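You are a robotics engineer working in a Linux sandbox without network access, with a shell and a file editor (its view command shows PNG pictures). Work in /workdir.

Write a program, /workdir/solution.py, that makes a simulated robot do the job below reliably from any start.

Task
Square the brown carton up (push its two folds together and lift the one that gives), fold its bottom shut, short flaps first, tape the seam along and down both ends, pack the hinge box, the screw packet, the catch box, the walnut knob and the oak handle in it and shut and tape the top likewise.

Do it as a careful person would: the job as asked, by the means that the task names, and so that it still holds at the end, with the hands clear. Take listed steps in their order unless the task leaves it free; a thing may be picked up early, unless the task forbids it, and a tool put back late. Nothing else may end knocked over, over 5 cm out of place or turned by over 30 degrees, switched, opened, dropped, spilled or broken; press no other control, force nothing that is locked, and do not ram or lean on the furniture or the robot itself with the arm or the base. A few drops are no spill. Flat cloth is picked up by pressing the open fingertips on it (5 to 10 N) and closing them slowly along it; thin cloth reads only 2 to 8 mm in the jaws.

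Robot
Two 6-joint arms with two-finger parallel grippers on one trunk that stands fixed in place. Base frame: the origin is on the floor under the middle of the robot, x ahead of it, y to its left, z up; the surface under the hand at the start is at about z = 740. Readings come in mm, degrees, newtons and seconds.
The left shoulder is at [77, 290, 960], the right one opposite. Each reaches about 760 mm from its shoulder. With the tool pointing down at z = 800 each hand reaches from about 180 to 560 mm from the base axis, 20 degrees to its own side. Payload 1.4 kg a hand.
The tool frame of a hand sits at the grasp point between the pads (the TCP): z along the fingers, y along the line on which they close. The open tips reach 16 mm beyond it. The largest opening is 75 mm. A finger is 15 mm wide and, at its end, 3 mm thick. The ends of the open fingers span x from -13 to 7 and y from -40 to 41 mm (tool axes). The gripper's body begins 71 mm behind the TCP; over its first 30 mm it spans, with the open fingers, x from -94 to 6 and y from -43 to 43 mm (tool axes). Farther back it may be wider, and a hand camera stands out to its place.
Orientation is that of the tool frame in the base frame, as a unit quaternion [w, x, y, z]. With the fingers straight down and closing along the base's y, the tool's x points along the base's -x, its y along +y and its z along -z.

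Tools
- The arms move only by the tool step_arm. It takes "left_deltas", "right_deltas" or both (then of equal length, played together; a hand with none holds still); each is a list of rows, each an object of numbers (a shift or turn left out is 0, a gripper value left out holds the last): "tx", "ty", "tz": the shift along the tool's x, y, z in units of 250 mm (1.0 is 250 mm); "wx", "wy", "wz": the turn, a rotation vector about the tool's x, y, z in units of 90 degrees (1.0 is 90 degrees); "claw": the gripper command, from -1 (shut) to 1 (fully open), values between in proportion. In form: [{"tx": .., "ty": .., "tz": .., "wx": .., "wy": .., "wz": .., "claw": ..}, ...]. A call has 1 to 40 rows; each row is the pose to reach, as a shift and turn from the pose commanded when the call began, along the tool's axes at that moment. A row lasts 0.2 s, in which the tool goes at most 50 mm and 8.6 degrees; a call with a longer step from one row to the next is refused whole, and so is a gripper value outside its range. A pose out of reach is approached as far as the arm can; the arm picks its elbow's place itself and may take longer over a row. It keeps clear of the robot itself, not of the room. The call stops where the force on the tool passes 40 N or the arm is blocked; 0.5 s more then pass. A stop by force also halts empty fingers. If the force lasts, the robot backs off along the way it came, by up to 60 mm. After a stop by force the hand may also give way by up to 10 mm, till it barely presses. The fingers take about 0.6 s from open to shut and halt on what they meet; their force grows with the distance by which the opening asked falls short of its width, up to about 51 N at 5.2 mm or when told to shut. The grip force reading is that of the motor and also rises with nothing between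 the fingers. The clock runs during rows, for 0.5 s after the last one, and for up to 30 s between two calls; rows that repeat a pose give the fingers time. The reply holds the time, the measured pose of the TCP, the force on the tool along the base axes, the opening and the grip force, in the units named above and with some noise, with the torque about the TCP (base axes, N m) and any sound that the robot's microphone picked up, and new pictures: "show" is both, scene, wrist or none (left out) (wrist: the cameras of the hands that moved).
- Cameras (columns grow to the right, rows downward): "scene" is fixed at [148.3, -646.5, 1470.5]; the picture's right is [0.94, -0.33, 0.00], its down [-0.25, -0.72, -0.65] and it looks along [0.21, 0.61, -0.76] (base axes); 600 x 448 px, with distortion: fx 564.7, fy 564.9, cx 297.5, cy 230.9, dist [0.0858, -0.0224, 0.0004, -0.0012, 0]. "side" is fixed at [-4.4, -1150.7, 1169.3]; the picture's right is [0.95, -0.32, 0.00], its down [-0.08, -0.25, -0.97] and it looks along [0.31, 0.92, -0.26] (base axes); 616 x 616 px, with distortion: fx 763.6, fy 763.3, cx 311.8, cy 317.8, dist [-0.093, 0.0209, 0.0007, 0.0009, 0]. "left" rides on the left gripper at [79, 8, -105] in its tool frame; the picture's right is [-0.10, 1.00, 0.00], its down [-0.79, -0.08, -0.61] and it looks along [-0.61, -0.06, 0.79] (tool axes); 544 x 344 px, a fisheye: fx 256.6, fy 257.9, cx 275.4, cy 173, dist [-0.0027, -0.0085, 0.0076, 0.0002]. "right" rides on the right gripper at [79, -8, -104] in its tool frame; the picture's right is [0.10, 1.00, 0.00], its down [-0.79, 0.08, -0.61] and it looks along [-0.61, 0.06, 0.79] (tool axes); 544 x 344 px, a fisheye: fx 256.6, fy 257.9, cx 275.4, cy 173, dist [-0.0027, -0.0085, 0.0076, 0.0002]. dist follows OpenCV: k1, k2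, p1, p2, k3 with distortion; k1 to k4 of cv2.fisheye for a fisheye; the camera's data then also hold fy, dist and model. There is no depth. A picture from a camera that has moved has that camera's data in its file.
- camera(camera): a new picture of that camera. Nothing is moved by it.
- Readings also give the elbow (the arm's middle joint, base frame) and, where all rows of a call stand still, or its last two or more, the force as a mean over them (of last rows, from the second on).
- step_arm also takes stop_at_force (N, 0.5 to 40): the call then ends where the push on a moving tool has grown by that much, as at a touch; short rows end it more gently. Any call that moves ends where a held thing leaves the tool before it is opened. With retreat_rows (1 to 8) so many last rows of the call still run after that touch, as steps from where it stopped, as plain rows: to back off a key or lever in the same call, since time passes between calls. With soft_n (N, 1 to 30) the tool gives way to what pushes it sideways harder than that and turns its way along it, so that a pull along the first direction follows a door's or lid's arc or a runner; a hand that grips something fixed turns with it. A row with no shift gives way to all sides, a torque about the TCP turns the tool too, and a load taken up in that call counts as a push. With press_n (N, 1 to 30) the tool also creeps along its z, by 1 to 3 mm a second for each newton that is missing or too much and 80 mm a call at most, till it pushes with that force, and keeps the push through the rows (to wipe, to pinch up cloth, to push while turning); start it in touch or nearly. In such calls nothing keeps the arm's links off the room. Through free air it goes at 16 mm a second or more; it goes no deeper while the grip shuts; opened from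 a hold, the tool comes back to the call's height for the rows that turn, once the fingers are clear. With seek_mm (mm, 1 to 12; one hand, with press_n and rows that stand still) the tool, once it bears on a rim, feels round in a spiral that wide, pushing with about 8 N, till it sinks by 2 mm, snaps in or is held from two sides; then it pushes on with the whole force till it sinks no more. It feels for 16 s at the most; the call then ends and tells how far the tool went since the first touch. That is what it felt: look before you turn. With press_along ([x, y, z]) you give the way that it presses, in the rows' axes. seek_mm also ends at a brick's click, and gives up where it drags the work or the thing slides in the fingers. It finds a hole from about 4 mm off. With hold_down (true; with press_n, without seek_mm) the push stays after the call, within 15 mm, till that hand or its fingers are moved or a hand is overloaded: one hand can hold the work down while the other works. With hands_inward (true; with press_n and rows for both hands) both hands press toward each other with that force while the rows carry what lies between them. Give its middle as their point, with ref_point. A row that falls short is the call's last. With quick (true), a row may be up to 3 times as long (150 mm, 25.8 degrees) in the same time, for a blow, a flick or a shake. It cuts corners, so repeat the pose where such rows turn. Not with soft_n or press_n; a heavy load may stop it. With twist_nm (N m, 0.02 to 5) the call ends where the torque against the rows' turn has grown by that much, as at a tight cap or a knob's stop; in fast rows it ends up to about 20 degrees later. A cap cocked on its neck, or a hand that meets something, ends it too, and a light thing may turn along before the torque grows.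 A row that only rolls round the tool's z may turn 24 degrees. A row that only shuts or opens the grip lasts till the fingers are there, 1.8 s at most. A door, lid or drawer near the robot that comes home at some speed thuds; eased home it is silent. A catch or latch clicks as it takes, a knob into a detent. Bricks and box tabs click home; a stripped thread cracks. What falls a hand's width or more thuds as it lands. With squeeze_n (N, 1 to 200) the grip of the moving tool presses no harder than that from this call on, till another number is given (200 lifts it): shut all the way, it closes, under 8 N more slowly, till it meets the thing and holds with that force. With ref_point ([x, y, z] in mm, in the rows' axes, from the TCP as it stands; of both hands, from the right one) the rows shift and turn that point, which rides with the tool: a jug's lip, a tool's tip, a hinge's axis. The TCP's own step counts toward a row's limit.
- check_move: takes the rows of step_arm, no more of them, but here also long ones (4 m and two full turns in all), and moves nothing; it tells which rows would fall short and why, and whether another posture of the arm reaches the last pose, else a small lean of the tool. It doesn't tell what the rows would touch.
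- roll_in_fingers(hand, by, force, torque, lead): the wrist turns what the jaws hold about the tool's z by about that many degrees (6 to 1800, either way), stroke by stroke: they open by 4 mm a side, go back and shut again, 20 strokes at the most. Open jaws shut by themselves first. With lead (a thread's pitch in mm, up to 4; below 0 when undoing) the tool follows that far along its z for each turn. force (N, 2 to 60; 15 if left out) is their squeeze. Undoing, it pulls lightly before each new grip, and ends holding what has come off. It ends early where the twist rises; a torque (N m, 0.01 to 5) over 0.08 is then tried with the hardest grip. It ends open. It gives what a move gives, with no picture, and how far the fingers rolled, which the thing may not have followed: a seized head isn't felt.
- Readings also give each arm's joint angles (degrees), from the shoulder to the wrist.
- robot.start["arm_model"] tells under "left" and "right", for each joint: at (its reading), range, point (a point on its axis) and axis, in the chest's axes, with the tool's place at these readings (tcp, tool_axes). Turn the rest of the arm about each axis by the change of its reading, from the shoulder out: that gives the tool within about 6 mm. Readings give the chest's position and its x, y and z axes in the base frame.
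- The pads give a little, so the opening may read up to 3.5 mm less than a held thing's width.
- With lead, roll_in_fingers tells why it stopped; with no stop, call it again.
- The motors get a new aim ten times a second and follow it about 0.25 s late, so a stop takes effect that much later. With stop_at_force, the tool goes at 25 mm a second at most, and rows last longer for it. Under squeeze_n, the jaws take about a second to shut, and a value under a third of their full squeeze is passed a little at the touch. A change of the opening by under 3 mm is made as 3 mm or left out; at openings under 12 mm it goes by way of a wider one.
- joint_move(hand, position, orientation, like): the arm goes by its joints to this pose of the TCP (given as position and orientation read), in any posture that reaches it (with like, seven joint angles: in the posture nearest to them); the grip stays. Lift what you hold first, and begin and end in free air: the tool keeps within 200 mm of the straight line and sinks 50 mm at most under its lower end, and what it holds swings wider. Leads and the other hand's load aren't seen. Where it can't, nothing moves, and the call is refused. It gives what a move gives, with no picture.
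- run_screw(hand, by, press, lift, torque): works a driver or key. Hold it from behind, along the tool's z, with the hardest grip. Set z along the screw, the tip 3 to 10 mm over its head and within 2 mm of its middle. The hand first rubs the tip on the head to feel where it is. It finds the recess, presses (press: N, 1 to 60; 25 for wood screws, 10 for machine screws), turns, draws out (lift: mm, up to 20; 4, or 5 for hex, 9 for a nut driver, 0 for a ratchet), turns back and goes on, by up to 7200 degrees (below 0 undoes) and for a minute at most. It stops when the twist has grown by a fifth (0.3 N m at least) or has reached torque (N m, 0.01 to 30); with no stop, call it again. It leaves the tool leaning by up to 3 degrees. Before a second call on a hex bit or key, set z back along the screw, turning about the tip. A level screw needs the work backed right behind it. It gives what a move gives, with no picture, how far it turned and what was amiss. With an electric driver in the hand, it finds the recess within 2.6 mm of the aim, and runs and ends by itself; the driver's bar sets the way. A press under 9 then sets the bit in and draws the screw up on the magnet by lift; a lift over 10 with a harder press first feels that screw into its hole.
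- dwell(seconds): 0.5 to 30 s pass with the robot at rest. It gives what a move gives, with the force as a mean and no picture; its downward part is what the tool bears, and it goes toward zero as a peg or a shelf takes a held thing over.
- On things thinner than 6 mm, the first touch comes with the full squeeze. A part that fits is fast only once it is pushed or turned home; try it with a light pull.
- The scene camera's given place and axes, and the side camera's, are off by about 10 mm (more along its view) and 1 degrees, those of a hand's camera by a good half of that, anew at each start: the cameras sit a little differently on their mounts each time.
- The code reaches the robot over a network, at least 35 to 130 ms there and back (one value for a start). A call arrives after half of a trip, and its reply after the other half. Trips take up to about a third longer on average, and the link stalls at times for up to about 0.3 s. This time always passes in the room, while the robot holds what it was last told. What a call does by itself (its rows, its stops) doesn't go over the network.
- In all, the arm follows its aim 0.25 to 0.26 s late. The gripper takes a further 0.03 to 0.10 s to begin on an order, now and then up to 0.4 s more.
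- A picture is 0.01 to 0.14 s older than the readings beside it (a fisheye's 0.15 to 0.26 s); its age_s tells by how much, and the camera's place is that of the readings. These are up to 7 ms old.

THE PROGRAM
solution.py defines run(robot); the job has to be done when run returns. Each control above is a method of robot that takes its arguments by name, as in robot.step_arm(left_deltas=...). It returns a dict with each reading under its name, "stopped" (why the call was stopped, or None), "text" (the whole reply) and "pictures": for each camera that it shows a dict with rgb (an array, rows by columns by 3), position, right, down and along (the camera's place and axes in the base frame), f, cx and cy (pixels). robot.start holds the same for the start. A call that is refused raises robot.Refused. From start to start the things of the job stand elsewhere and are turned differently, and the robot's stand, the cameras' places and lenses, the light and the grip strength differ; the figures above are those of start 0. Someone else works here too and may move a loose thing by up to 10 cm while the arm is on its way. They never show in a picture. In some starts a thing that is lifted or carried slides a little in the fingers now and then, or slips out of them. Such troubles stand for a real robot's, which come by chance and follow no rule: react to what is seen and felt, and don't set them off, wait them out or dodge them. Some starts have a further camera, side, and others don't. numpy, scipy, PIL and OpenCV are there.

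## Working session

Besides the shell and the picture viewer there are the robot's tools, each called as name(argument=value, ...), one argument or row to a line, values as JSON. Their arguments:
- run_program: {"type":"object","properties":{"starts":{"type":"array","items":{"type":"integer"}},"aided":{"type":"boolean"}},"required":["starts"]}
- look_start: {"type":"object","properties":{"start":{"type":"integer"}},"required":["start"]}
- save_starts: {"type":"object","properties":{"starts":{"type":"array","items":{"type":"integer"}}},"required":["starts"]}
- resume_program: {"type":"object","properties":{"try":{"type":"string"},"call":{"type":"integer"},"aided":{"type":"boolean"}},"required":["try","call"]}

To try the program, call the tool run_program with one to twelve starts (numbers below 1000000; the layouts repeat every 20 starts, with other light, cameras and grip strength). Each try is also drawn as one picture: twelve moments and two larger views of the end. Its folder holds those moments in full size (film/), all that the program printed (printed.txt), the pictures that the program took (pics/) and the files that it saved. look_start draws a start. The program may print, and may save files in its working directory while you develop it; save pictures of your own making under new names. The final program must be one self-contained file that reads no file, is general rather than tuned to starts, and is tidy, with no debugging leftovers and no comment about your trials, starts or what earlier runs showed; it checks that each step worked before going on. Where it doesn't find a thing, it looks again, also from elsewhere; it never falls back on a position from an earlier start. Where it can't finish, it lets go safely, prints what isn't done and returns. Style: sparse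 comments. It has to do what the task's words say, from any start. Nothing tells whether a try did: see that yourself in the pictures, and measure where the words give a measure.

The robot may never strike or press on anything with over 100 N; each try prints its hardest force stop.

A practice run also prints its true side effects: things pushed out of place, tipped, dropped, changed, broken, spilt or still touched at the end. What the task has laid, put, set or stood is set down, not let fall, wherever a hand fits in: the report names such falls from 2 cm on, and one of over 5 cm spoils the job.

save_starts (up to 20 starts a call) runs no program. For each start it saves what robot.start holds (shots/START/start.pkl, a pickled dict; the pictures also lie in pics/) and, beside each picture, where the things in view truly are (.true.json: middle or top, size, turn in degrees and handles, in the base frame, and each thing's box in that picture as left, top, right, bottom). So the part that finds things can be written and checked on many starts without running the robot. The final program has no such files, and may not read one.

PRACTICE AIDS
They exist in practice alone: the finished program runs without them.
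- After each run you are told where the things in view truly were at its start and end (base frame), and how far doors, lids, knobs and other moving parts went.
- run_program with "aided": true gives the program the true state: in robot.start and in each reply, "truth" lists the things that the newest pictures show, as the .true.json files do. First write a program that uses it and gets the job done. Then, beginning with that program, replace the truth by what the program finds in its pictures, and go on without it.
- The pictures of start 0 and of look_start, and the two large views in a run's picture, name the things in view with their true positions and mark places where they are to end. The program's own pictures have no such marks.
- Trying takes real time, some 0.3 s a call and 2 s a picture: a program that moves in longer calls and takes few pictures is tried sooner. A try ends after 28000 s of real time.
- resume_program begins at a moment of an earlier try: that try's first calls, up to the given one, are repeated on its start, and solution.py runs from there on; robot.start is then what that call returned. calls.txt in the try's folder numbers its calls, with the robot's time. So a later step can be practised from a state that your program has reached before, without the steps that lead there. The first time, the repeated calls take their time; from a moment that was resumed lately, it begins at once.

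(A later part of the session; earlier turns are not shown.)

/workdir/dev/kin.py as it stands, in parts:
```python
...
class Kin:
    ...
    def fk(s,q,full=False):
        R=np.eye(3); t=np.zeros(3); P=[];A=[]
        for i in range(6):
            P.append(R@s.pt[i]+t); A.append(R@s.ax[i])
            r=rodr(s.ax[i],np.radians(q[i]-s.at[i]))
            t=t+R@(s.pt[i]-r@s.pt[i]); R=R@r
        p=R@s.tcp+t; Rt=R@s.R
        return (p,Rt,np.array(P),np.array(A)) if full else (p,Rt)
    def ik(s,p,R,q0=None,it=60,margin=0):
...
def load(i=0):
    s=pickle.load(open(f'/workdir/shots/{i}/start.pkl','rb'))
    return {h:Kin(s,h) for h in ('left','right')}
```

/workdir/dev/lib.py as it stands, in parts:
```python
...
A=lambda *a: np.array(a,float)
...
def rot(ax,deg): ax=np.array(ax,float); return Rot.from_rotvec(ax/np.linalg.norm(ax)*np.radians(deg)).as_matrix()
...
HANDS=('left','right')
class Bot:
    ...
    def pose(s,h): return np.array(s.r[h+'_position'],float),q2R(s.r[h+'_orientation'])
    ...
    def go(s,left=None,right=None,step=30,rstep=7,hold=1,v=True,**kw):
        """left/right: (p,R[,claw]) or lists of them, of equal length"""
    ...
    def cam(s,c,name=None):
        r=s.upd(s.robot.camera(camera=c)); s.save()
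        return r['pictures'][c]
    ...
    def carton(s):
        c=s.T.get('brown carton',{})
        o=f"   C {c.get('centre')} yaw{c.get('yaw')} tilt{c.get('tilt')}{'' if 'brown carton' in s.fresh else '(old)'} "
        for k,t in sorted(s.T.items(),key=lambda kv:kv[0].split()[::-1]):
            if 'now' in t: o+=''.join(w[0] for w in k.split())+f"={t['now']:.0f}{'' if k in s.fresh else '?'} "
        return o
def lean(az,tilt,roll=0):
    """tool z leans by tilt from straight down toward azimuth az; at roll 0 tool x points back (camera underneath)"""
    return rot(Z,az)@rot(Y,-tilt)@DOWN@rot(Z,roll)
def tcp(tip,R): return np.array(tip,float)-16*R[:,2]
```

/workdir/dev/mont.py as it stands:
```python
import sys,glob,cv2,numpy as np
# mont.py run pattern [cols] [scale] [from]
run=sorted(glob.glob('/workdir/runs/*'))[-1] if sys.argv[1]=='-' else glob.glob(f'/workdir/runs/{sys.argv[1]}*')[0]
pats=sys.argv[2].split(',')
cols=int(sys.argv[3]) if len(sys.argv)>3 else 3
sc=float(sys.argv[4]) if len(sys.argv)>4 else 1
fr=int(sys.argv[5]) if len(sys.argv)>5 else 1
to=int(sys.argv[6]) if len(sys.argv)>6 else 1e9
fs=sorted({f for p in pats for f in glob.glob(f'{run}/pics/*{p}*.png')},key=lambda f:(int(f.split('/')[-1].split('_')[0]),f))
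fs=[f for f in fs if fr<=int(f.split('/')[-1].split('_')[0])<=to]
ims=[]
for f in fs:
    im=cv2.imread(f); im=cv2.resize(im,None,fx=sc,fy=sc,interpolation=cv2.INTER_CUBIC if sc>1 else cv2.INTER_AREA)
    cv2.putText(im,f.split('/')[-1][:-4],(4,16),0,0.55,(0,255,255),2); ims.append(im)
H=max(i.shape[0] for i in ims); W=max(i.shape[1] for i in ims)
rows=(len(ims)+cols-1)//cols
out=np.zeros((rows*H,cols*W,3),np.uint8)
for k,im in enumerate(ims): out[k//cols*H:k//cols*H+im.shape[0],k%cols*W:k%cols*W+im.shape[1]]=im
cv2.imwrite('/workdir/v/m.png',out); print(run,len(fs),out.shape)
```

View /workdir/v/m.png

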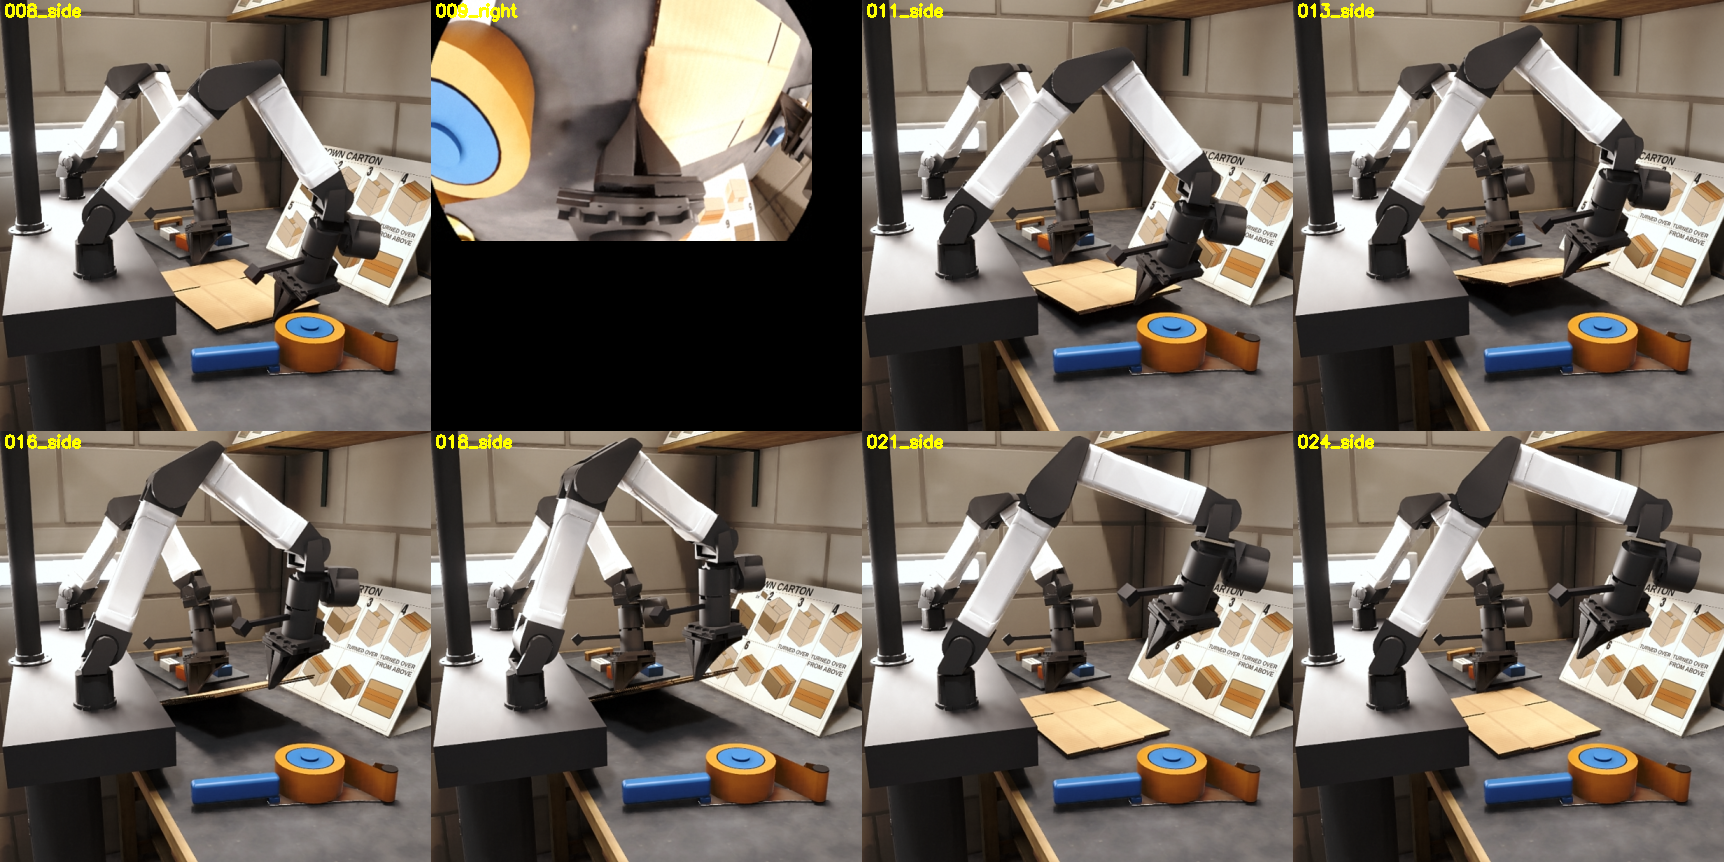

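```bash
cd /workdir; cat > solution.py <<'EOF'
import sys; sys.path.insert(0,'/workdir/dev')
from lib import *
def run(robot):
    b=Bot(robot)
    c=b.T['brown carton']; C=A(*c['centre'][:2],740); yaw=c['yaw']
    u=rot(Z,yaw)@X; v=np.cross(Z,u)
    P=lambda a,bb,z: C+a*u+bb*v+z*Z
    RL=lean(yaw,8,-80); RR=lean(yaw+180,42,90)
    b.go(left=(tcp(P(-112,0,60),RL),RL,0),right=(tcp(P(240,0,60),RR),RR,0),v=0)
    b.go(left=(tcp(P(-112,0,-10),RL),RL,0),step=5,stop_at_force=6)
    b.go(right=(tcp(P(240,0,-10),RR),RR,0),step=5,stop_at_force=6)
    zl=b.pose('left')[0][2]+16*RL[2,2]-740; zr=b.pose('right')[0][2]+16*RR[2,2]-740
    print(zl,zr)
    b.go(left=(tcp(P(-97,0,zl),RL),RL,0),right=(tcp(P(230,0,zr),RR),RR,0),step=5)
    for k in range(1,8):
        b.go(left=(tcp(P(-97+8*k,0,zl),RL),RL,0),right=(tcp(P(220-8*k,0,zr+2*k),RR),RR,0),step=3)
        b.cam('side'); print(b.carton())
EOF
```

```text
(no output)
```

run_program(
  starts=[0],
  aided=true,
)

```text
start 0: the program ran to its end; ended at 22 s after 18 calls; force stops 0; side effects: fit carton left is still touched; picture: runs/006_start0/film.png
truly, at the start (base frame, mm): brown carton middle [326.0, -127.0, 742.0], turned -79.0 degrees; hinge box middle [421.0, 144.0, 761.0], turned -81.0 degrees; brown carton inside top [284.0, -135.0, 808.0], turned -79.0 degrees; screw packet middle [331.0, 116.0, 763.0], turned -70.0 degrees; catch box middle [307.0, 216.0, 759.0], turned -77.0 degrees; walnut knob middle [395.0, 251.0, 765.0], turned -165.0 degrees; oak handle middle [327.0, 321.0, 760.0], turned -159.0 degrees; fittings board middle [354.0, 220.0, 744.0], turned -165.0 degrees; brown carton left wall middle [320.0, -97.0, 748.0], turned to 2.0 degrees (shut 90.0, open 0.0); brown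 carton left bottom flap middle [244.0, -112.0, 748.0], turned to 0.0 degrees (shut 90.0, open 0.0); brown carton front bottom flap middle [246.0, -142.0, 742.0], turned to 0.0 degrees (shut 90.0, open 0.0); brown carton back wall middle [349.0, -255.0, 750.0], turned to 178.0 degrees (shut 90.0, open 0.0); brown carton back bottom flap middle [269.0, -270.0, 750.0], turned to 0.0 degrees (shut 90.0, open 0.0); brown carton left top flap middle [396.0, -83.0, 748.0], turned to 0.0 degrees (shut 90.0, open 0.0); brown carton front top flap middle [406.0, -112.0, 742.0], turned to 0.0 degrees (shut 90.0, open 0.0); brown carton right wall middle [355.0, -285.0, 744.0], turned to 2.0 degrees (shut 90.0, open 0.0)
truly, at the end (base frame, mm): brown carton middle [331.0, -163.0, 742.0], turned -81.0 degrees; hinge box middle [421.0, 144.0, 761.0], turned -81.0 degrees; brown carton inside top [289.0, -170.0, 808.0], turned -81.0 degrees; screw packet middle [331.0, 116.0, 763.0], turned -70.0 degrees; catch box middle [307.0, 216.0, 759.0], turned -77.0 degrees; walnut knob middle [395.0, 251.0, 765.0], turned -165.0 degrees; oak handle middle [327.0, 321.0, 760.0], turned -159.0 degrees; brown carton back wall middle [351.0, -291.0, 750.0], turned to 178.0 degrees (shut 90.0, open 0.0); brown carton right wall middle [356.0, -321.0, 744.0], turned to 2.0 degrees (shut 90.0, open 0.0); brown carton left wall middle [326.0, -133.0, 748.0], turned to 2.0 degrees (shut 90.0, open 0.0); brown carton back top flap middle [431.0, -279.0, 750.0], turned to 0.0 degrees (shut 90.0, open 0.0); brown carton right top flap middle [432.0, -309.0, 744.0], turned to -0.0 degrees (shut 90.0, open 0.0); brown carton left top flap middle [403.0, -121.0, 748.0], turned to 0.0 degrees (shut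 90.0, open 0.0); brown carton back bottom flap middle [271.0, -304.0, 750.0], turned to 0.0 degrees (shut 90.0, open 0.0); brown carton right bottom flap middle [279.0, -333.0, 744.0], turned to -0.0 degrees (shut 90.0, open 0.0); brown carton left bottom flap middle [250.0, -145.0, 748.0], turned to 0.0 degrees (shut 90.0, open 0.0)
truly, parts that move: brown carton left wall turns from 90 (shut) to 0 (open) degrees: 2 at the start, 2 to 2 on the way, 2 at the end; brown carton left bottom flap turns from 90 (shut) to 0 (open) degrees: 0 at the start, 0 to 0 on the way, 0 at the end; brown carton front bottom flap turns from 90 (shut) to 0 (open) degrees: 0 at the start, 0 to 0 on the way, 0 at the end; brown carton back wall turns from 90 (shut) to 0 (open) degrees: 178 at the start, 178 to 178 on the way, 178 at the end; brown carton back bottom flap turns from 90 (shut) to 0 (open) degrees: 0 at the start, 0 to 0 on the way, 0 at the end; brown carton left top flap turns from 90 (shut) to 0 (open) degrees: 0 at the start, 0 to 0 on the way, 0 at the end; brown carton front top flap turns from 90 (shut) to 0 (open) degrees: 0 at the start, 0 to 0 on the way, 0 at the end; brown carton right wall turns from 90 (shut) to 0 (open) degrees: 2 at the start, 2 to 2 on the way, 2 at the end
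1.8  2.4] o0.0 g36.2 q[-24  57  83  68  56 -43] 
5 go l p[309.8 -38.6 760.9] e[ 1.2 -1.2  1.1] er[-0.2  0.1 -0.1] F[-1.8  1.5  1.1] o0.0 g36.6 q[47 46 92 35 86 49] | r p[ 368.4 -347.6  769.2] e[-0.1 -2.  -2. ] er[-0.1 -0.  -0.1] F[ 2.4 -0.7  1.3] o0.0 g36.1 q[-22  54  87  64  56 -41] 
   C [326.0, -127.0, 742.0] yaw-79.0 tilt0 bbf=0? fbf=0? lbf=0 rbf=-0 btf=0 ftf=0 ltf=0 rtf=-0 bw=178 lw=2 rw=2 
7 go l p[309.3 -44.4 759.8] e[-0.8  0.9  0. ] er[ 0.3  0.2 -0.2] F[-0.7  1.9  1.2] o0.0 g37.0 q[48 47 90 36 86 49] | r p[ 367.2 -339.6  770.5] e[ 0.2 -1.8 -2.7] er[ 0.  -0.1  0. ] F[ 0.3 -1.2 -1.3] o0.0 g36.5 q[-21  53  89  63  55 -40] 
   C [325.0, -129.0, 742.0] yaw-79.0 tilt0 bbf=0? fbf=0? lbf=0 rbf=-0 btf=0 ftf=0 ltf=0 rtf=-0 bw=178 lw=2 rw=2 
9 go l p[310.2 -52.2 760.3] e[-1.4  1.   0.5] er[ 0.3  0.3 -0.2] F[-2.1  1.5  0.3] o0.0 g36.7 q[49 49 88 37 86 50] | r p[ 365.4 -331.3  773.6] e[-0.  -1.4 -1.6] er[-0.2 -0.2 -0. ] F[ 2.5 -1.4 -1.8] o0.0 g36.4 q[-20  52  91  62  55 -39] 
   C [326.0, -137.0, 742.0] yaw-80.0 tilt0 bbf=0 fbf=0? lbf=0 rbf=-0 btf=0 ftf=0? ltf=0 rtf=-0 bw=178 lw=2 rw=2 
11 go l p[312.  -59.2 760.3] e[-1.2  1.8  0.5] er[ 0.5  0.2 -0.2] F[-2.   2.1  1.2] o0.0 g36.5 q[49 50 85 39 86 50] | r p[ 363.3 -323.2  775. ] e[-0.6 -1.1 -2.2] er[-0.2 -0.2 -0. ] F[-1.4  0.2  0.6] o0.0 g36.5 q[-19  50  93  60  55 -37] 
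   C [328.0, -144.0, 742.0] yaw-80.0 tilt0 bbf=0 fbf=0? lbf=0 rbf=-0 btf=0 ftf=0? ltf=0 rtf=-0 bw=178 lw=2 rw=2 
13 go l p[313.  -65.3 759.8] e[-1.7  3.6  0. ] er[ 1.   0.4 -0.2] F[-2.4  3.9  1.9] o0.0 g36.1 q[50 51 82 40 86 50] | r p[ 362.5 -315.4  776.8] e[ 0.1 -1.2 -2.4] er[-0.3 -0.2  0.1] F[-0.8 -0.1 -0.5] o0.0 g36.3 q[-18  49  94  59  54 -36] 
   C [328.0, -149.0, 742.0] yaw-80.0 tilt0 bbf=0 fbf=0? lbf=0 rbf=-0 btf=0 ftf=0? ltf=0 rtf=-0 bw=178 lw=2 rw=2 
15 go l p[314.9 -70.5 760. ] e[-1.3  6.2  0.2] er[ 1.4  0.3 -0.2] F[0.4 0.  3.1] o0.0 g36.6 q[50 53 80 42 87 51] | r p[ 360.5 -308.1  778.6] e[-0.4 -1.8 -2.6] er[-0.3 -0.2  0.1] F[ 1.  -1.  -0.9] o0.0 g36.6 q[-16  48  96  58  54 -35] 
   C [329.0, -154.0, 742.0] yaw-81.0 tilt0 bbf=0 fbf=0? lbf=0 rbf=-0 btf=0 ftf=0? ltf=0 rtf=-0 bw=178 lw=2 rw=2 
17 go l p[317.2 -79.7 760.3] e[-0.6  4.9  0.5] er[ 1.3  0.2 -0.3] F[-1.8  2.4  1.3] o0.0 g36.3 q[50 54 76 44 87 51] | r p[ 360.1 -299.7  780.3] e[ 0.8 -1.2 -2.9] er[-0.3 -0.2  0.1] F[ 2.1 -1.8 -1.9] o0.0 g36.8 q[-15  47  97  57  53 -34] 
   C [331.0, -163.0, 742.0] yaw-81.0 tilt0 bbf=0 fbf=0? lbf=0 rbf=-0 btf=0 ftf=0? ltf=0 rtf=-0 bw=178 lw=2 rw=2
```

```bash
cd /workdir; python3 dev/mont.py - right,left,side 4 0.7
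```

```text
/workdir/runs/006_start0 7 (862, 1724, 3)
```

View /workdir/v/m.png

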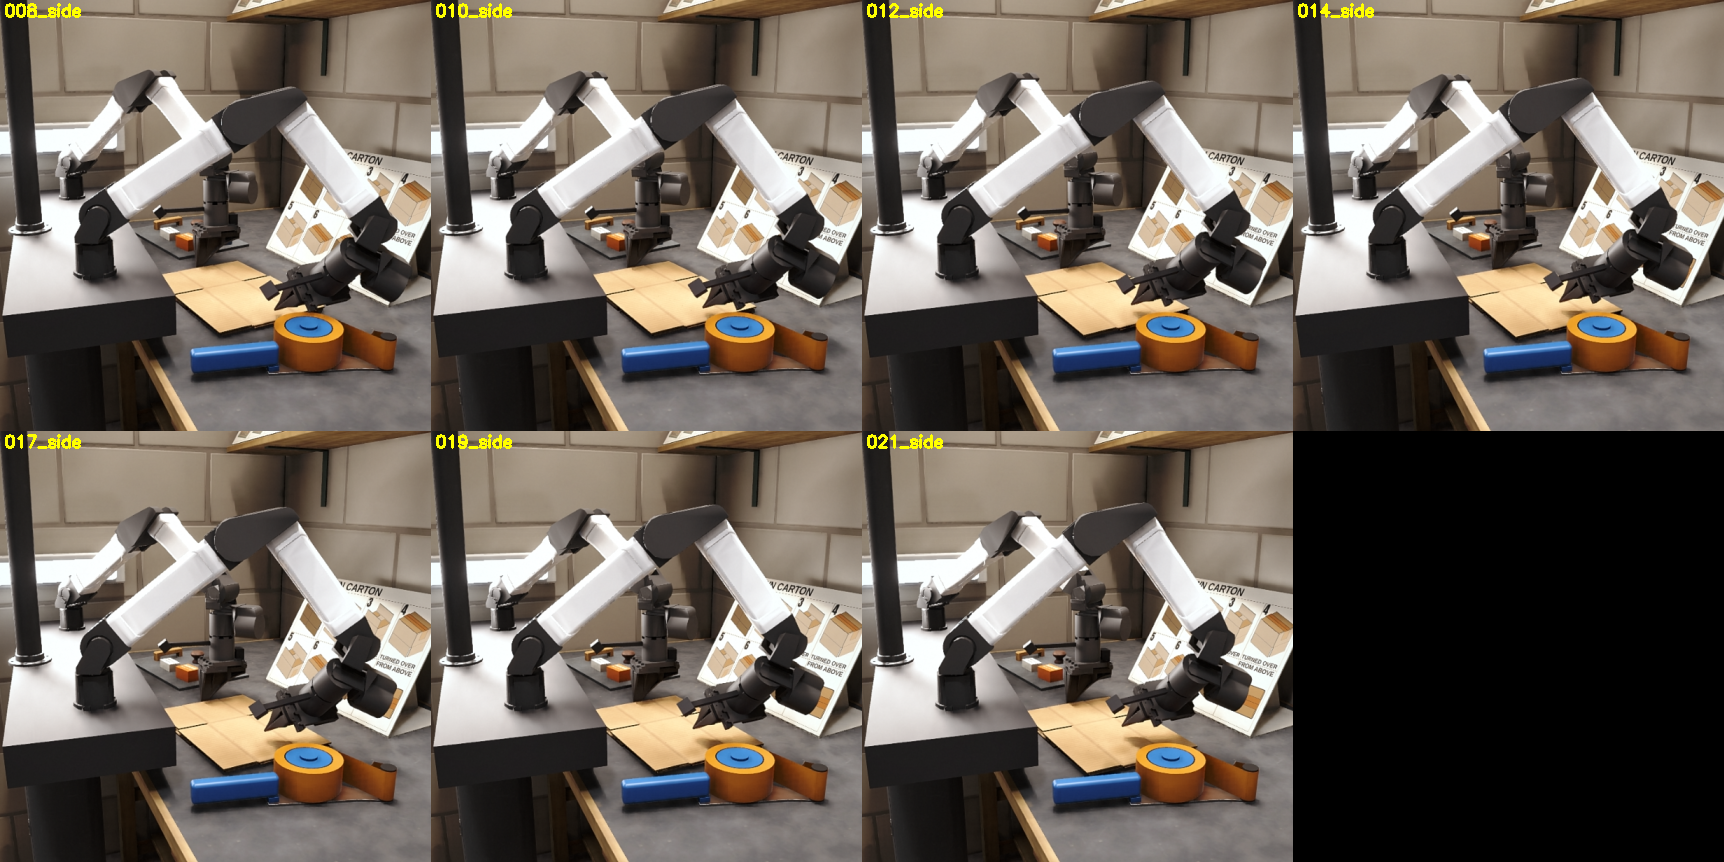

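```bash
cd /workdir; cat > solution.py <<'EOF'
import sys; sys.path.insert(0,'/workdir/dev')
from lib import *
def run(robot):
    b=Bot(robot)
    c=b.T['brown carton']; C=A(*c['centre'][:2],740); yaw=c['yaw']
    u=rot(Z,yaw)@X; v=np.cross(Z,u)
    P=lambda a,bb,z: C+a*u+bb*v+z*Z
    RL=lean(yaw,10,-70); RR=lean(yaw+180,40,90)
    b.go(left=(tcp(P(-112,0,60),RL),RL,0),right=(tcp(P(240,0,60),RR),RR,0),v=0)
    b.go(left=(tcp(P(-112,0,-10),RL),RL,0),step=5,stop_at_force=6)
    b.go(right=(tcp(P(240,0,-10),RR),RR,0),step=5,stop_at_force=6)
    zl=b.pose('left')[0][2]+16*RL[2,2]-740; zr=b.pose('right')[0][2]+16*RR[2,2]-740
    print(zl,zr)
    b.go(left=(tcp(P(-97,0,zl),RL),RL,0),right=(tcp(P(230,0,zr),RR),RR,0),step=5,v=0)
    for k in range(1,7):
        b.go(left=(tcp(P(-97+10*k,0,zl),RL),RL,0),right=(tcp(P(220-10*k,0,zr+2*k),RR),RR,0),step=3)
        b.cam('side'); print(b.carton())
EOF
```

```text
(no output)
```

run_program(
  starts=[1],
  aided=true,
)

```text
start 1: the program ran to its end; ended at 22 s after 16 calls; force stops 0; side effects: fit carton right is still touched; fit carton left is still touched; picture: runs/007_start1/film.png
truly, at the start (base frame, mm): brown carton middle [423.0, -116.0, 742.0], turned -93.0 degrees; hinge box middle [612.0, 183.0, 761.0], turned -51.0 degrees; brown carton inside top [381.0, -114.0, 808.0], turned -93.0 degrees; screw packet middle [549.0, 113.0, 763.0], turned -40.0 degrees; catch box middle [477.0, 187.0, 759.0], turned -47.0 degrees; walnut knob middle [535.0, 262.0, 765.0], turned -135.0 degrees; oak handle middle [441.0, 288.0, 760.0], turned -129.0 degrees; brown carton front bottom flap middle [342.0, -112.0, 742.0], turned to 0.0 degrees (shut 90.0, open 0.0); brown carton left bottom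 flap middle [347.0, -82.0, 748.0], turned to 0.0 degrees (shut 90.0, open 0.0); brown carton back bottom flap middle [335.0, -241.0, 750.0], turned to 0.0 degrees (shut 90.0, open 0.0); brown carton left wall middle [424.0, -86.0, 748.0], turned to 2.0 degrees (shut 90.0, open 0.0); brown carton back wall middle [417.0, -245.0, 750.0], turned to 178.0 degrees (shut 90.0, open 0.0); brown carton right bottom flap middle [338.0, -272.0, 744.0], turned to -0.0 degrees (shut 90.0, open 0.0); brown carton right wall middle [415.0, -276.0, 744.0], turned to 2.0 degrees (shut 90.0, open 0.0); brown carton left top flap middle [502.0, -89.0, 748.0], turned to 0.0 degrees (shut 90.0, open 0.0); brown carton front top flap middle [504.0, -120.0, 742.0], turned to 0.0 degrees (shut 90.0, open 0.0)
truly, at the end (base frame, mm): brown carton middle [420.0, -112.0, 742.0], turned -92.0 degrees; hinge box middle [612.0, 183.0, 761.0], turned -51.0 degrees; brown carton inside top [378.0, -111.0, 808.0], turned -92.0 degrees; screw packet middle [549.0, 113.0, 763.0], turned -40.0 degrees; catch box middle [477.0, 187.0, 759.0], turned -47.0 degrees; oak handle middle [441.0, 288.0, 760.0], turned -129.0 degrees; brown carton left wall middle [421.0, -82.0, 748.0], turned to 2.0 degrees (shut 90.0, open 0.0); brown carton right wall middle [415.0, -272.0, 744.0], turned to 2.0 degrees (shut 90.0, open 0.0); brown carton back wall middle [416.0, -242.0, 750.0], turned to 178.0 degrees (shut 90.0, open 0.0); brown carton left top flap middle [498.0, -84.0, 748.0], turned to 0.0 degrees (shut 90.0, open 0.0); brown carton left bottom flap middle [343.0, -80.0, 748.0], turned to 0.0 degrees (shut 90.0, open 0.0); brown carton right bottom flap middle [337.0, -270.0, 744.0], turned to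 -0.0 degrees (shut 90.0, open 0.0); brown carton back bottom flap middle [334.0, -240.0, 750.0], turned to 0.0 degrees (shut 90.0, open 0.0); brown carton front bottom flap middle [338.0, -110.0, 742.0], turned to 0.0 degrees (shut 90.0, open 0.0); brown carton back top flap middle [497.0, -245.0, 750.0], turned to 0.0 degrees (shut 90.0, open 0.0); blue tape gun middle [438.0, -567.0, 769.0], turned 22.0 degrees
truly, parts that move: brown carton front bottom flap turns from 90 (shut) to 0 (open) degrees: 0 at the start, 0 to 0 on the way, 0 at the end; brown carton left bottom flap turns from 90 (shut) to 0 (open) degrees: 0 at the start, 0 to 0 on the way, 0 at the end; brown carton back bottom flap turns from 90 (shut) to 0 (open) degrees: 0 at the start, 0 to 0 on the way, 0 at the end; brown carton left wall turns from 90 (shut) to 0 (open) degrees: 2 at the start, 2 to 2 on the way, 2 at the end; brown carton back wall turns from 90 (shut) to 0 (open) degrees: 178 at the start, 178 to 178 on the way, 178 at the end; brown carton right bottom flap turns from 90 (shut) to 0 (open) degrees: -0 at the start, -0 to -0 on the way, -0 at the end; brown carton right wall turns from 90 (shut) to 0 (open) degrees: 2 at the start, 2 to 2 on the way, 2 at the end; brown carton left top flap turns from 90 (shut) to 0 (open) degrees: 0 at the start, 0 to 0 on the way, 0 at the end
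.3 -1.9 -0.3] o0.0 g35.3 q[-24  57  81  58  53 -26] stopped in row 13 (right hand): the force on the tool changed by as much as was asked; the commanded pose now lies on the row's line, as far along as the tool got
2.943075951804758 7.243288910096339
5 go l p[426.2 -18.3 759.2] e[-1.5  8.   0.5] er[ 1.8  0.2 -0.3] F[-5.1  6.3  2.9] o0.0 g35.1 q[37 68 50 58 83 14] | r p[ 411.8 -343.9  758.9] e[ 0.3 -7.9 -2.6] er[-2.2 -0.8  0.7] F[-0.3 -6.5  4.2] o0.0 g35.6 q[-21  54  87  52  54 -23] 
   C [424.0, -116.0, 742.0] yaw-93.0 tilt0 bbf=0? fbf=0 lbf=0 rbf=-0 ftf=0 ltf=0 rtf=-0 bw=178 lw=2 rw=2 
7 go l p[425.1 -18.2 759.4] e[-2.1 18.1  0.7] er[ 4.3  0.4 -0.5] F[-2.1  7.1  1.8] o0.0 g35.5 q[38 70 46 62 85 15] | r p[ 412.1 -341.   758.8] e[  0.1 -15.   -4.7] er[-4.  -1.   1.1] F[  0.9 -11.3   6.3] o0.0 g35.6 q[-20  52  89  50  56 -22] 
   C [424.0, -115.0, 742.0] yaw-93.0 tilt0 bbf=0? fbf=0 lbf=0 rbf=-0 ftf=0 ltf=0 rtf=-0 bw=178 lw=2 rw=2 
9 go l p[424.1 -18.8 759.5] e[-2.6 27.5  0.8] er[ 6.3  0.3 -0.7] F[-1.7 11.   2.7] o0.0 g35.5 q[39 72 42 65 87 15] | r p[ 412.  -338.9  758.5] e[ -0.5 -22.9  -7. ] er[-6.3 -1.1  1.8] F[  0.2 -15.7   9.8] o0.0 g35.4 q[-19  51  90  49  58 -21] 
   C [423.0, -114.0, 742.0] yaw-93.0 tilt0 bbf=0? fbf=0 lbf=0 rbf=-0 ftf=0 ltf=0 rtf=-0 bw=178 lw=2 rw=2 
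11 go l p[422.8 -19.9 759.7] e[-3.3 36.4  1. ] er[ 8.8  0.3 -1.1] F[-1.  13.   3.1] o0.0 g35.4 q[40 75 35 70 88 16] | r p[ 411.5 -337.5  758.1] e[ -1.5 -31.5  -9.4] er[-8.6 -1.1  2.3] F[ -0.2 -20.   12.2] o0.0 g35.4 q[-18  50  91  47  60 -20] 
   C [423.0, -113.0, 742.0] yaw-93.0 tilt0 bbf=0? fbf=0 lbf=0 rbf=-0 ftf=0 ltf=0 rtf=-0 bw=178 lw=2 rw=2 
13 go l p[421.4 -20.7 759.8] e[-4.2 45.6  1.1] er[11.   0.4 -1.5] F[-1.  16.   2.7] o0.0 g35.1 q[40 80 26 76 90 16] | r p[ 411.4 -335.9  757.7] e[ -2.2 -39.9 -11.8] er[-11.   -1.1   3. ] F[ -3.4 -22.   14.6] o0.0 g35.3 q[-16  49  92  46  62 -19] 
   C [422.0, -113.0, 742.0] yaw-92.0 tilt0 bbf=0? fbf=0 lbf=0 rbf=-0 ftf=0 ltf=0 rtf=-0 bw=178 lw=2 rw=2 
15 go l p[418.7 -21.2 760. ] e[-6.4 55.1  1.3] er[12.3  0.8 -1.6] F[ 1.9 13.6  4.4] o0.0 g35.0 q[41 83 19 80 91 16] | r p[ 410.9 -333.4  757.2] e[ -3.2 -47.3 -14.3] er[-13.4  -1.    3.6] F[ -2.  -27.3  17.5] o0.0 g35.3 q[-15  48  94  45  64 -18] left hand out of reach, approached as far as the arm can: row 4 (row 4: the arm can't take that pose from this posture; short by 3.0 mm and 0.0 degrees)
   C [420.0, -112.0, 742.0] yaw-92.0 tilt0 bbf=0 fbf=0? lbf=0 rbf=-0 ftf=0 ltf=0 rtf=-0 bw=178 lw=2 rw=2
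```

```bash
cd /workdir; python3 dev/mont.py - right,left,side 3 0.6
```

```text
/workdir/runs/007_start1 6 (740, 1110, 3)
```

View /workdir/v/m.png

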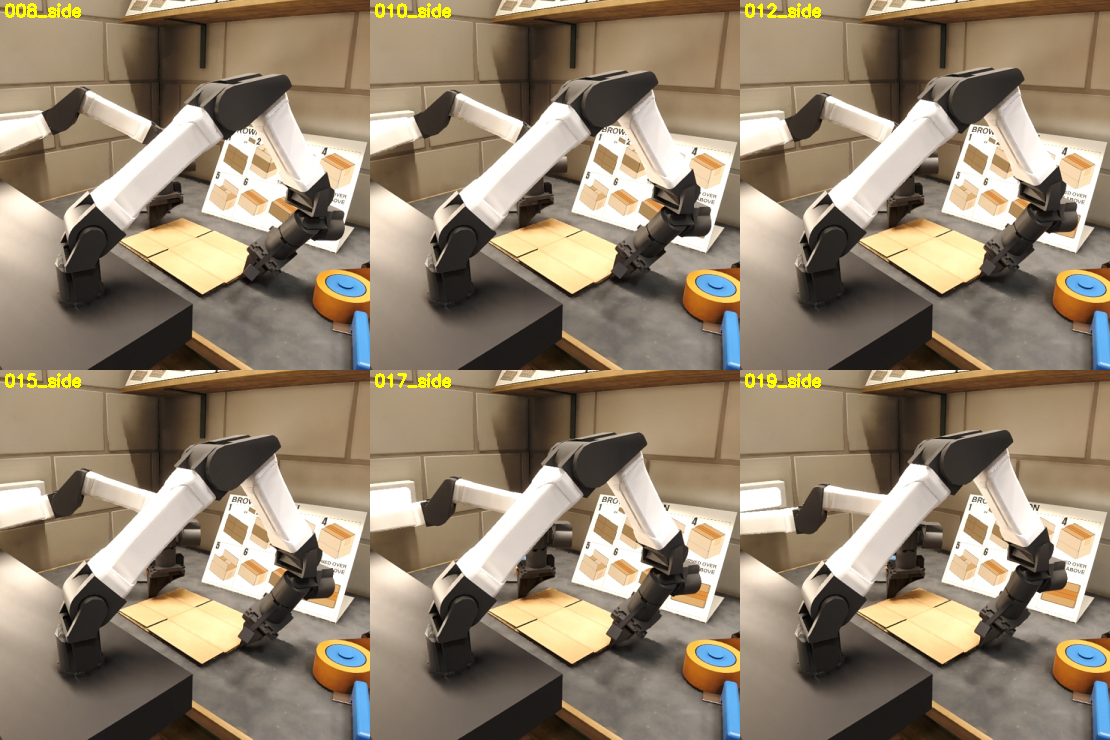

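```bash
cd /workdir; cat > solution.py <<'EOF'
import sys; sys.path.insert(0,'/workdir/dev')
from lib import *
def run(robot):
    b=Bot(robot,('007_start1',12))
    for k in range(1,9):
        p,R=b.cmd['right']
        b.go(right=(p+A(0,2,9),R),step=3)
        b.cam('side'); print(b.carton())
EOF
```

```text
(no output)
```

resume_program(
  try="007_start1",
  call=12,
  aided=true,
)

```text
start 1: the program ran to its end; ended at 33 s after 16 calls; force stops 0; side effects: fit carton right is still touched; fit carton left is still touched; picture: runs/008_start1/film.png
truly, at the start (base frame, mm): brown carton middle [423.0, -116.0, 742.0], turned -93.0 degrees; hinge box middle [612.0, 183.0, 761.0], turned -51.0 degrees; brown carton inside top [381.0, -114.0, 808.0], turned -93.0 degrees; screw packet middle [549.0, 113.0, 763.0], turned -40.0 degrees; catch box middle [477.0, 187.0, 759.0], turned -47.0 degrees; walnut knob middle [535.0, 262.0, 765.0], turned -135.0 degrees; oak handle middle [441.0, 288.0, 760.0], turned -129.0 degrees; brown carton front bottom flap middle [342.0, -112.0, 742.0], turned to 0.0 degrees (shut 90.0, open 0.0); brown carton left bottom flap middle [347.0, -82.0, 748.0], turned to 0.0 degrees (shut 90.0, open 0.0); brown carton back bottom flap middle [335.0, -241.0, 750.0], turned to 0.0 degrees (shut 90.0, open 0.0); brown carton left wall middle [424.0, -86.0, 748.0], turned to 2.0 degrees (shut 90.0, open 0.0); brown carton back wall middle [417.0, -245.0, 750.0], turned to 178.0 degrees (shut 90.0, open 0.0); brown carton right bottom flap middle [338.0, -272.0, 744.0], turned to -0.0 degrees (shut 90.0, open 0.0); brown carton right wall middle [415.0, -276.0, 744.0], turned to 2.0 degrees (shut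 90.0, open 0.0); brown carton left top flap middle [502.0, -89.0, 748.0], turned to 0.0 degrees (shut 90.0, open 0.0); brown carton front top flap middle [504.0, -120.0, 742.0], turned to 0.0 degrees (shut 90.0, open 0.0)
truly, at the end (base frame, mm): brown carton middle [421.0, -103.0, 760.0], turned -90.0 degrees; hinge box middle [612.0, 183.0, 761.0], turned -51.0 degrees; brown carton inside top [379.0, -90.0, 826.0], turned -90.0 degrees; screw packet middle [549.0, 113.0, 763.0], turned -40.0 degrees; catch box middle [477.0, 187.0, 759.0], turned -47.0 degrees; oak handle middle [441.0, 288.0, 760.0], turned -129.0 degrees; brown carton left wall middle [421.0, -72.0, 760.0], turned to 2.0 degrees (shut 90.0, open 0.0); brown carton right wall middle [420.0, -260.0, 794.0], turned to 2.0 degrees (shut 90.0, open 0.0); brown carton left top flap middle [499.0, -73.0, 760.0], turned to 0.0 degrees (shut 90.0, open 0.0); brown carton left bottom flap middle [344.0, -72.0, 760.0], turned to 0.0 degrees (shut 90.0, open 0.0); brown carton back wall middle [420.0, -229.0, 794.0], turned to 178.0 degrees (shut 90.0, open 0.0); brown carton right bottom flap middle [343.0, -259.0, 794.0], turned to -0.0 degrees (shut 90.0, open 0.0); brown carton front bottom flap middle [340.0, -103.0, 760.0], turned to 0.1 degrees (shut 90.0, open 0.0); brown carton back bottom flap middle [339.0, -228.0, 794.0], turned to 0.0 degrees (shut 90.0, open 0.0); brown carton back top flap middle [502.0, -229.0, 794.0], turned to 0.0 degrees (shut 90.0, open 0.0); blue tape gun middle [438.0, -567.0, 769.0], turned 22.0 degrees
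truly, parts that move: brown carton front bottom flap turns from 90 (shut) to 0 (open) degrees: 0 at the start, 0 to 0.1 on the way, 0.1 at the end; brown carton left bottom flap turns from 90 (shut) to 0 (open) degrees: 0 at the start, 0 to 0 on the way, 0 at the end; brown carton back bottom flap turns from 90 (shut) to 0 (open) degrees: 0 at the start, 0 to 0 on the way, 0 at the end; brown carton left wall turns from 90 (shut) to 0 (open) degrees: 2 at the start, 2 to 2 on the way, 2 at the end; brown carton back wall turns from 90 (shut) to 0 (open) degrees: 178 at the start, 178 to 178 on the way, 178 at the end; brown carton right bottom flap turns from 90 (shut) to 0 (open) degrees: -0 at the start, -0 to -0 on the way, -0 at the end; brown carton right wall turns from 90 (shut) to 0 (open) degrees: 2 at the start, 2 to 2 on the way, 2 at the end; brown carton left top flap turns from 90 (shut) to 0 (open) degrees: 0 at the start, 0 to 0 on the way, 0 at the end
13 go r p[ 413.3 -335.3  759.4] e[  0.3 -31.3 -17.1] er[-9.4 -1.9  2.8] F[ -0.4 -13.1   0.4] o0.0 g35.1 q[-17  49  92  46  60 -20] 
   C [422.0, -110.0, 742.0] yaw-92.0 tilt0 bbf=0? fbf=0 lbf=0 rbf=-0 ftf=0 ltf=0 rtf=-0 bw=178 lw=2 rw=2 
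15 go r p[ 416.8 -333.9  766.9] e[  3.8 -31.9 -18.6] er[-9.8 -2.5  2.6] F[  0.  -11.9  -1.8] o0.0 g35.4 q[-17  48  92  47  60 -19] 
   C [422.0, -109.0, 744.0] yaw-91.0 tilt1 bbf=0? fbf=0 lbf=0 rbf=-0 ftf=0 ltf=0 rtf=-0 bw=178 lw=2 rw=2 
17 go r p[ 417.  -332.3  774.6] e[  4.  -32.3 -19.9] er[-9.9 -2.8  2.7] F[ -0.1 -12.6  -1.1] o0.0 g34.9 q[-16  47  92  47  60 -19] 
   C [422.0, -108.0, 747.0] yaw-91.0 tilt3 bbf=0? fbf=0 lbf=0 rbf=-0 ftf=0 ltf=0 rtf=-0 bw=178 lw=2 rw=2 
19 go r p[ 417.4 -330.3  784.5] e[  4.4 -32.3 -19. ] er[-9.9 -2.9  2.6] F[  0.8 -13.5  -0.6] o0.0 g35.4 q[-16  46  92  48  60 -19] 
   C [422.0, -107.0, 749.0] yaw-91.0 tilt5 bbf=0? fbf=0 lbf=0 rbf=-0 ftf=0 ltf=0 rtf=-0 bw=178 lw=2 rw=2 
21 go r p[ 418.4 -328.3  793.3] e[  5.4 -32.3 -19.2] er[-10.   -2.9   2.6] F[  0.  -12.7  -0.6] o0.0 g35.5 q[-16  44  92  50  60 -18] 
   C [421.0, -105.0, 752.0] yaw-90.0 tilt6 bbf=0? fbf=0 lbf=0 rbf=-0 ftf=0 ltf=0 rtf=-0 bw=178 lw=2 rw=2 
23 go r p[ 417.7 -327.2  804.1] e[  4.7 -33.2 -17.4] er[-9.9 -2.8  2.7] F[ -1.5 -12.4   1.2] o0.0 g35.6 q[-16  43  92  51  60 -18] 
   C [421.0, -105.0, 755.0] yaw-91.0 tilt8 bbf=0? fbf=0 lbf=0 rbf=-0 ftf=0 ltf=0 rtf=-0 bw=178 lw=2 rw=2 
25 go r p[ 418.  -325.3  810.8] e[  5.  -33.3 -19.7] er[-9.9 -3.   2.6] F[ -0.7 -13.4   1.3] o0.0 g35.0 q[-15  42  92  52  60 -18] 
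   C [421.0, -104.0, 757.0] yaw-90.0 tilt9 bbf=0? fbf=0 lbf=0 rbf=-0 ftf=0 ltf=0 rtf=-0 bw=178 lw=2 rw=2 
27 go r p[ 417.9 -322.8  821. ] e[  4.9 -32.8 -18.5] er[-10.   -3.1   2.6] F[  1.2 -14.4   1.6] o0.0 g35.2 q[-15  41  92  53  60 -17] 
   C [421.0, -103.0, 760.0] yaw-90.0 tilt11 bbf=0? fbf=0 lbf=0 rbf=-0 ftf=0 ltf=0 rtf=-0 bw=178 lw=2 rw=2
```

```bash
cd /workdir; cat > dev/fitk.py <<'EOF'
import sys,glob; sys.path.insert(0,'/workdir/dev')
from lib import *
K=load(0)
D={h:[] for h in HANDS}
for run in sys.argv[1:]:
  for f in glob.glob(f'/workdir/runs/{run}*/state/*.pkl'):
    st=pickle.load(open(f,'rb')); r=st['r']
    if 'clock' not in r['text']: continue
    for h in HANDS:
        q=np.array(r[h+'_joint angles'])[[0,1,3,4,5,6]]
        if np.allclose(st['cmd'][h][0],r[h+'_position']): continue
        qc,e=K[h].ik(*st['cmd'][h],q)
        if e>0.5: continue
        p,R,P,Ax=K[h].fk(q,True)
        tau=np.cross(Ax,(p-P)/1000)@np.array(r[h+'_wrist_force'])+Ax@np.array(r[h+'_moment'])
        D[h].append(np.r_[q-qc,tau,p-r[h+'_position']])
np.set_printoptions(precision=3)
for h in HANDS:
    d=np.array(D[h]); print(h,len(d),'fk err',np.abs(d[:,12:]).max(0))
    for j in range(6):
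        x=np.radians(d[:,j]); k=x@d[:,6+j]/(x@x)
        print(j,'kp',round(k,1),'res Nm',np.std(d[:,6+j]-k*x).round(3),'maxdq',np.abs(d[:,j]).max().round(1),'maxtau',np.abs(d[:,6+j]).max().round(2))
k=K['right']; print(k.pt,k.ax,k.tcp)
EOF
python3 dev/fitk.py 005 006 007 008
```

```text
left 36 fk err [0.677 0.89  0.798]
0 kp 390.9 res Nm 0.474 maxdq 0.8 maxtau 5.54
1 kp 148.9 res Nm 1.145 maxdq 0.9 maxtau 5.08
2 kp 83.6 res Nm 0.933 maxdq 1.1 maxtau 2.39
3 kp 16.5 res Nm 0.537 maxdq 8.2 maxtau 2.83
4 kp 13.8 res Nm 0.119 maxdq 8.0 maxtau 1.96
5 kp 11.1 res Nm 0.056 maxdq 2.5 maxtau 0.54
right 35 fk err [0.588 0.772 0.572]
0 kp 289.1 res Nm 0.569 maxdq 1.8 maxtau 9.39
1 kp 207.9 res Nm 1.111 maxdq 0.9 maxtau 5.57
2 kp 76.3 res Nm 1.145 maxdq 1.0 maxtau 3.9
3 kp 12.9 res Nm 0.346 maxdq 4.2 maxtau 1.1
4 kp 13.3 res Nm 0.138 maxdq 21.4 maxtau 5.28
5 kp 9.6 res Nm 0.046 maxdq 7.2 maxtau 1.24
[[  60.  -300.2  919.3]
 [  77.7 -290.8  960.2]
 [ 119.6 -268.7 1219.9]
 [ 341.8 -151.4 1241. ]
 [ 377.  -132.8 1167.1]
 [ 342.1 -151.1 1131.7]] [[ 0.     0.     1.   ]
 [-0.467  0.884  0.   ]
 [-0.467  0.884  0.   ]
 [-0.467  0.884  0.   ]
 [-0.884 -0.467 -0.003]
 [ 0.001  0.006 -1.   ]] [ 298.2 -150.4 1000.6]
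```

```bash
cd /workdir; cat >> dev/lib.py <<'EOF'
KP=A(300,200,150,13,13.5,10)
def loaded(b,h,tip,R,F,claw=None):
    """command that puts the tip at `tip` while it pushes with F"""
    k=b.kin[h]; q,e=k.ik(tcp(tip,R),R,b.q(h))
    if e>2: print('IK!',h,round(e,1),q)
    p,RR,P,Ax=k.fk(q,True)
    tau=np.cross(Ax,(np.array(tip)-P)/1000)@np.array(F,float)
    p2,R2=k.fk(q+np.degrees(tau/KP))
    return (p2+tcp(tip,R)-p,R2@RR.T@R,claw)
def tipof(b,h):
    p,R=b.pose(h); return p+16*R[:,2]
EOF
cat > solution.py <<'EOF'
import sys; sys.path.insert(0,'/workdir/dev')
from lib import *
def run(robot):
    b=Bot(robot,('007_start1',4))
    c=b.T['brown carton']; C=A(*c['centre'][:2],740); yaw=c['yaw']
    u=rot(Z,yaw)@X; v=np.cross(Z,u)
    P=lambda a,bb,z: C+a*u+bb*v+z*Z
    RL=lean(yaw,10,-70); RR=lean(yaw+180,40,90)
    for F,dz in ((5,0),(12,0),(12,10),(18,15),(23,20),(28,20),(33,20),(37,20)):
        b.go(left=loaded(b,'left',P(-95,0,3),RL,F*u),right=loaded(b,'right',P(219,0,7+dz),RR,-F*u),step=4,rstep=1.5)
        b.cam('side'); print(F,b.carton())
        if b.T['right wall']['now']>10: break
    b.cam('right');b.cam('left')
EOF
```

```text
(no output)
```

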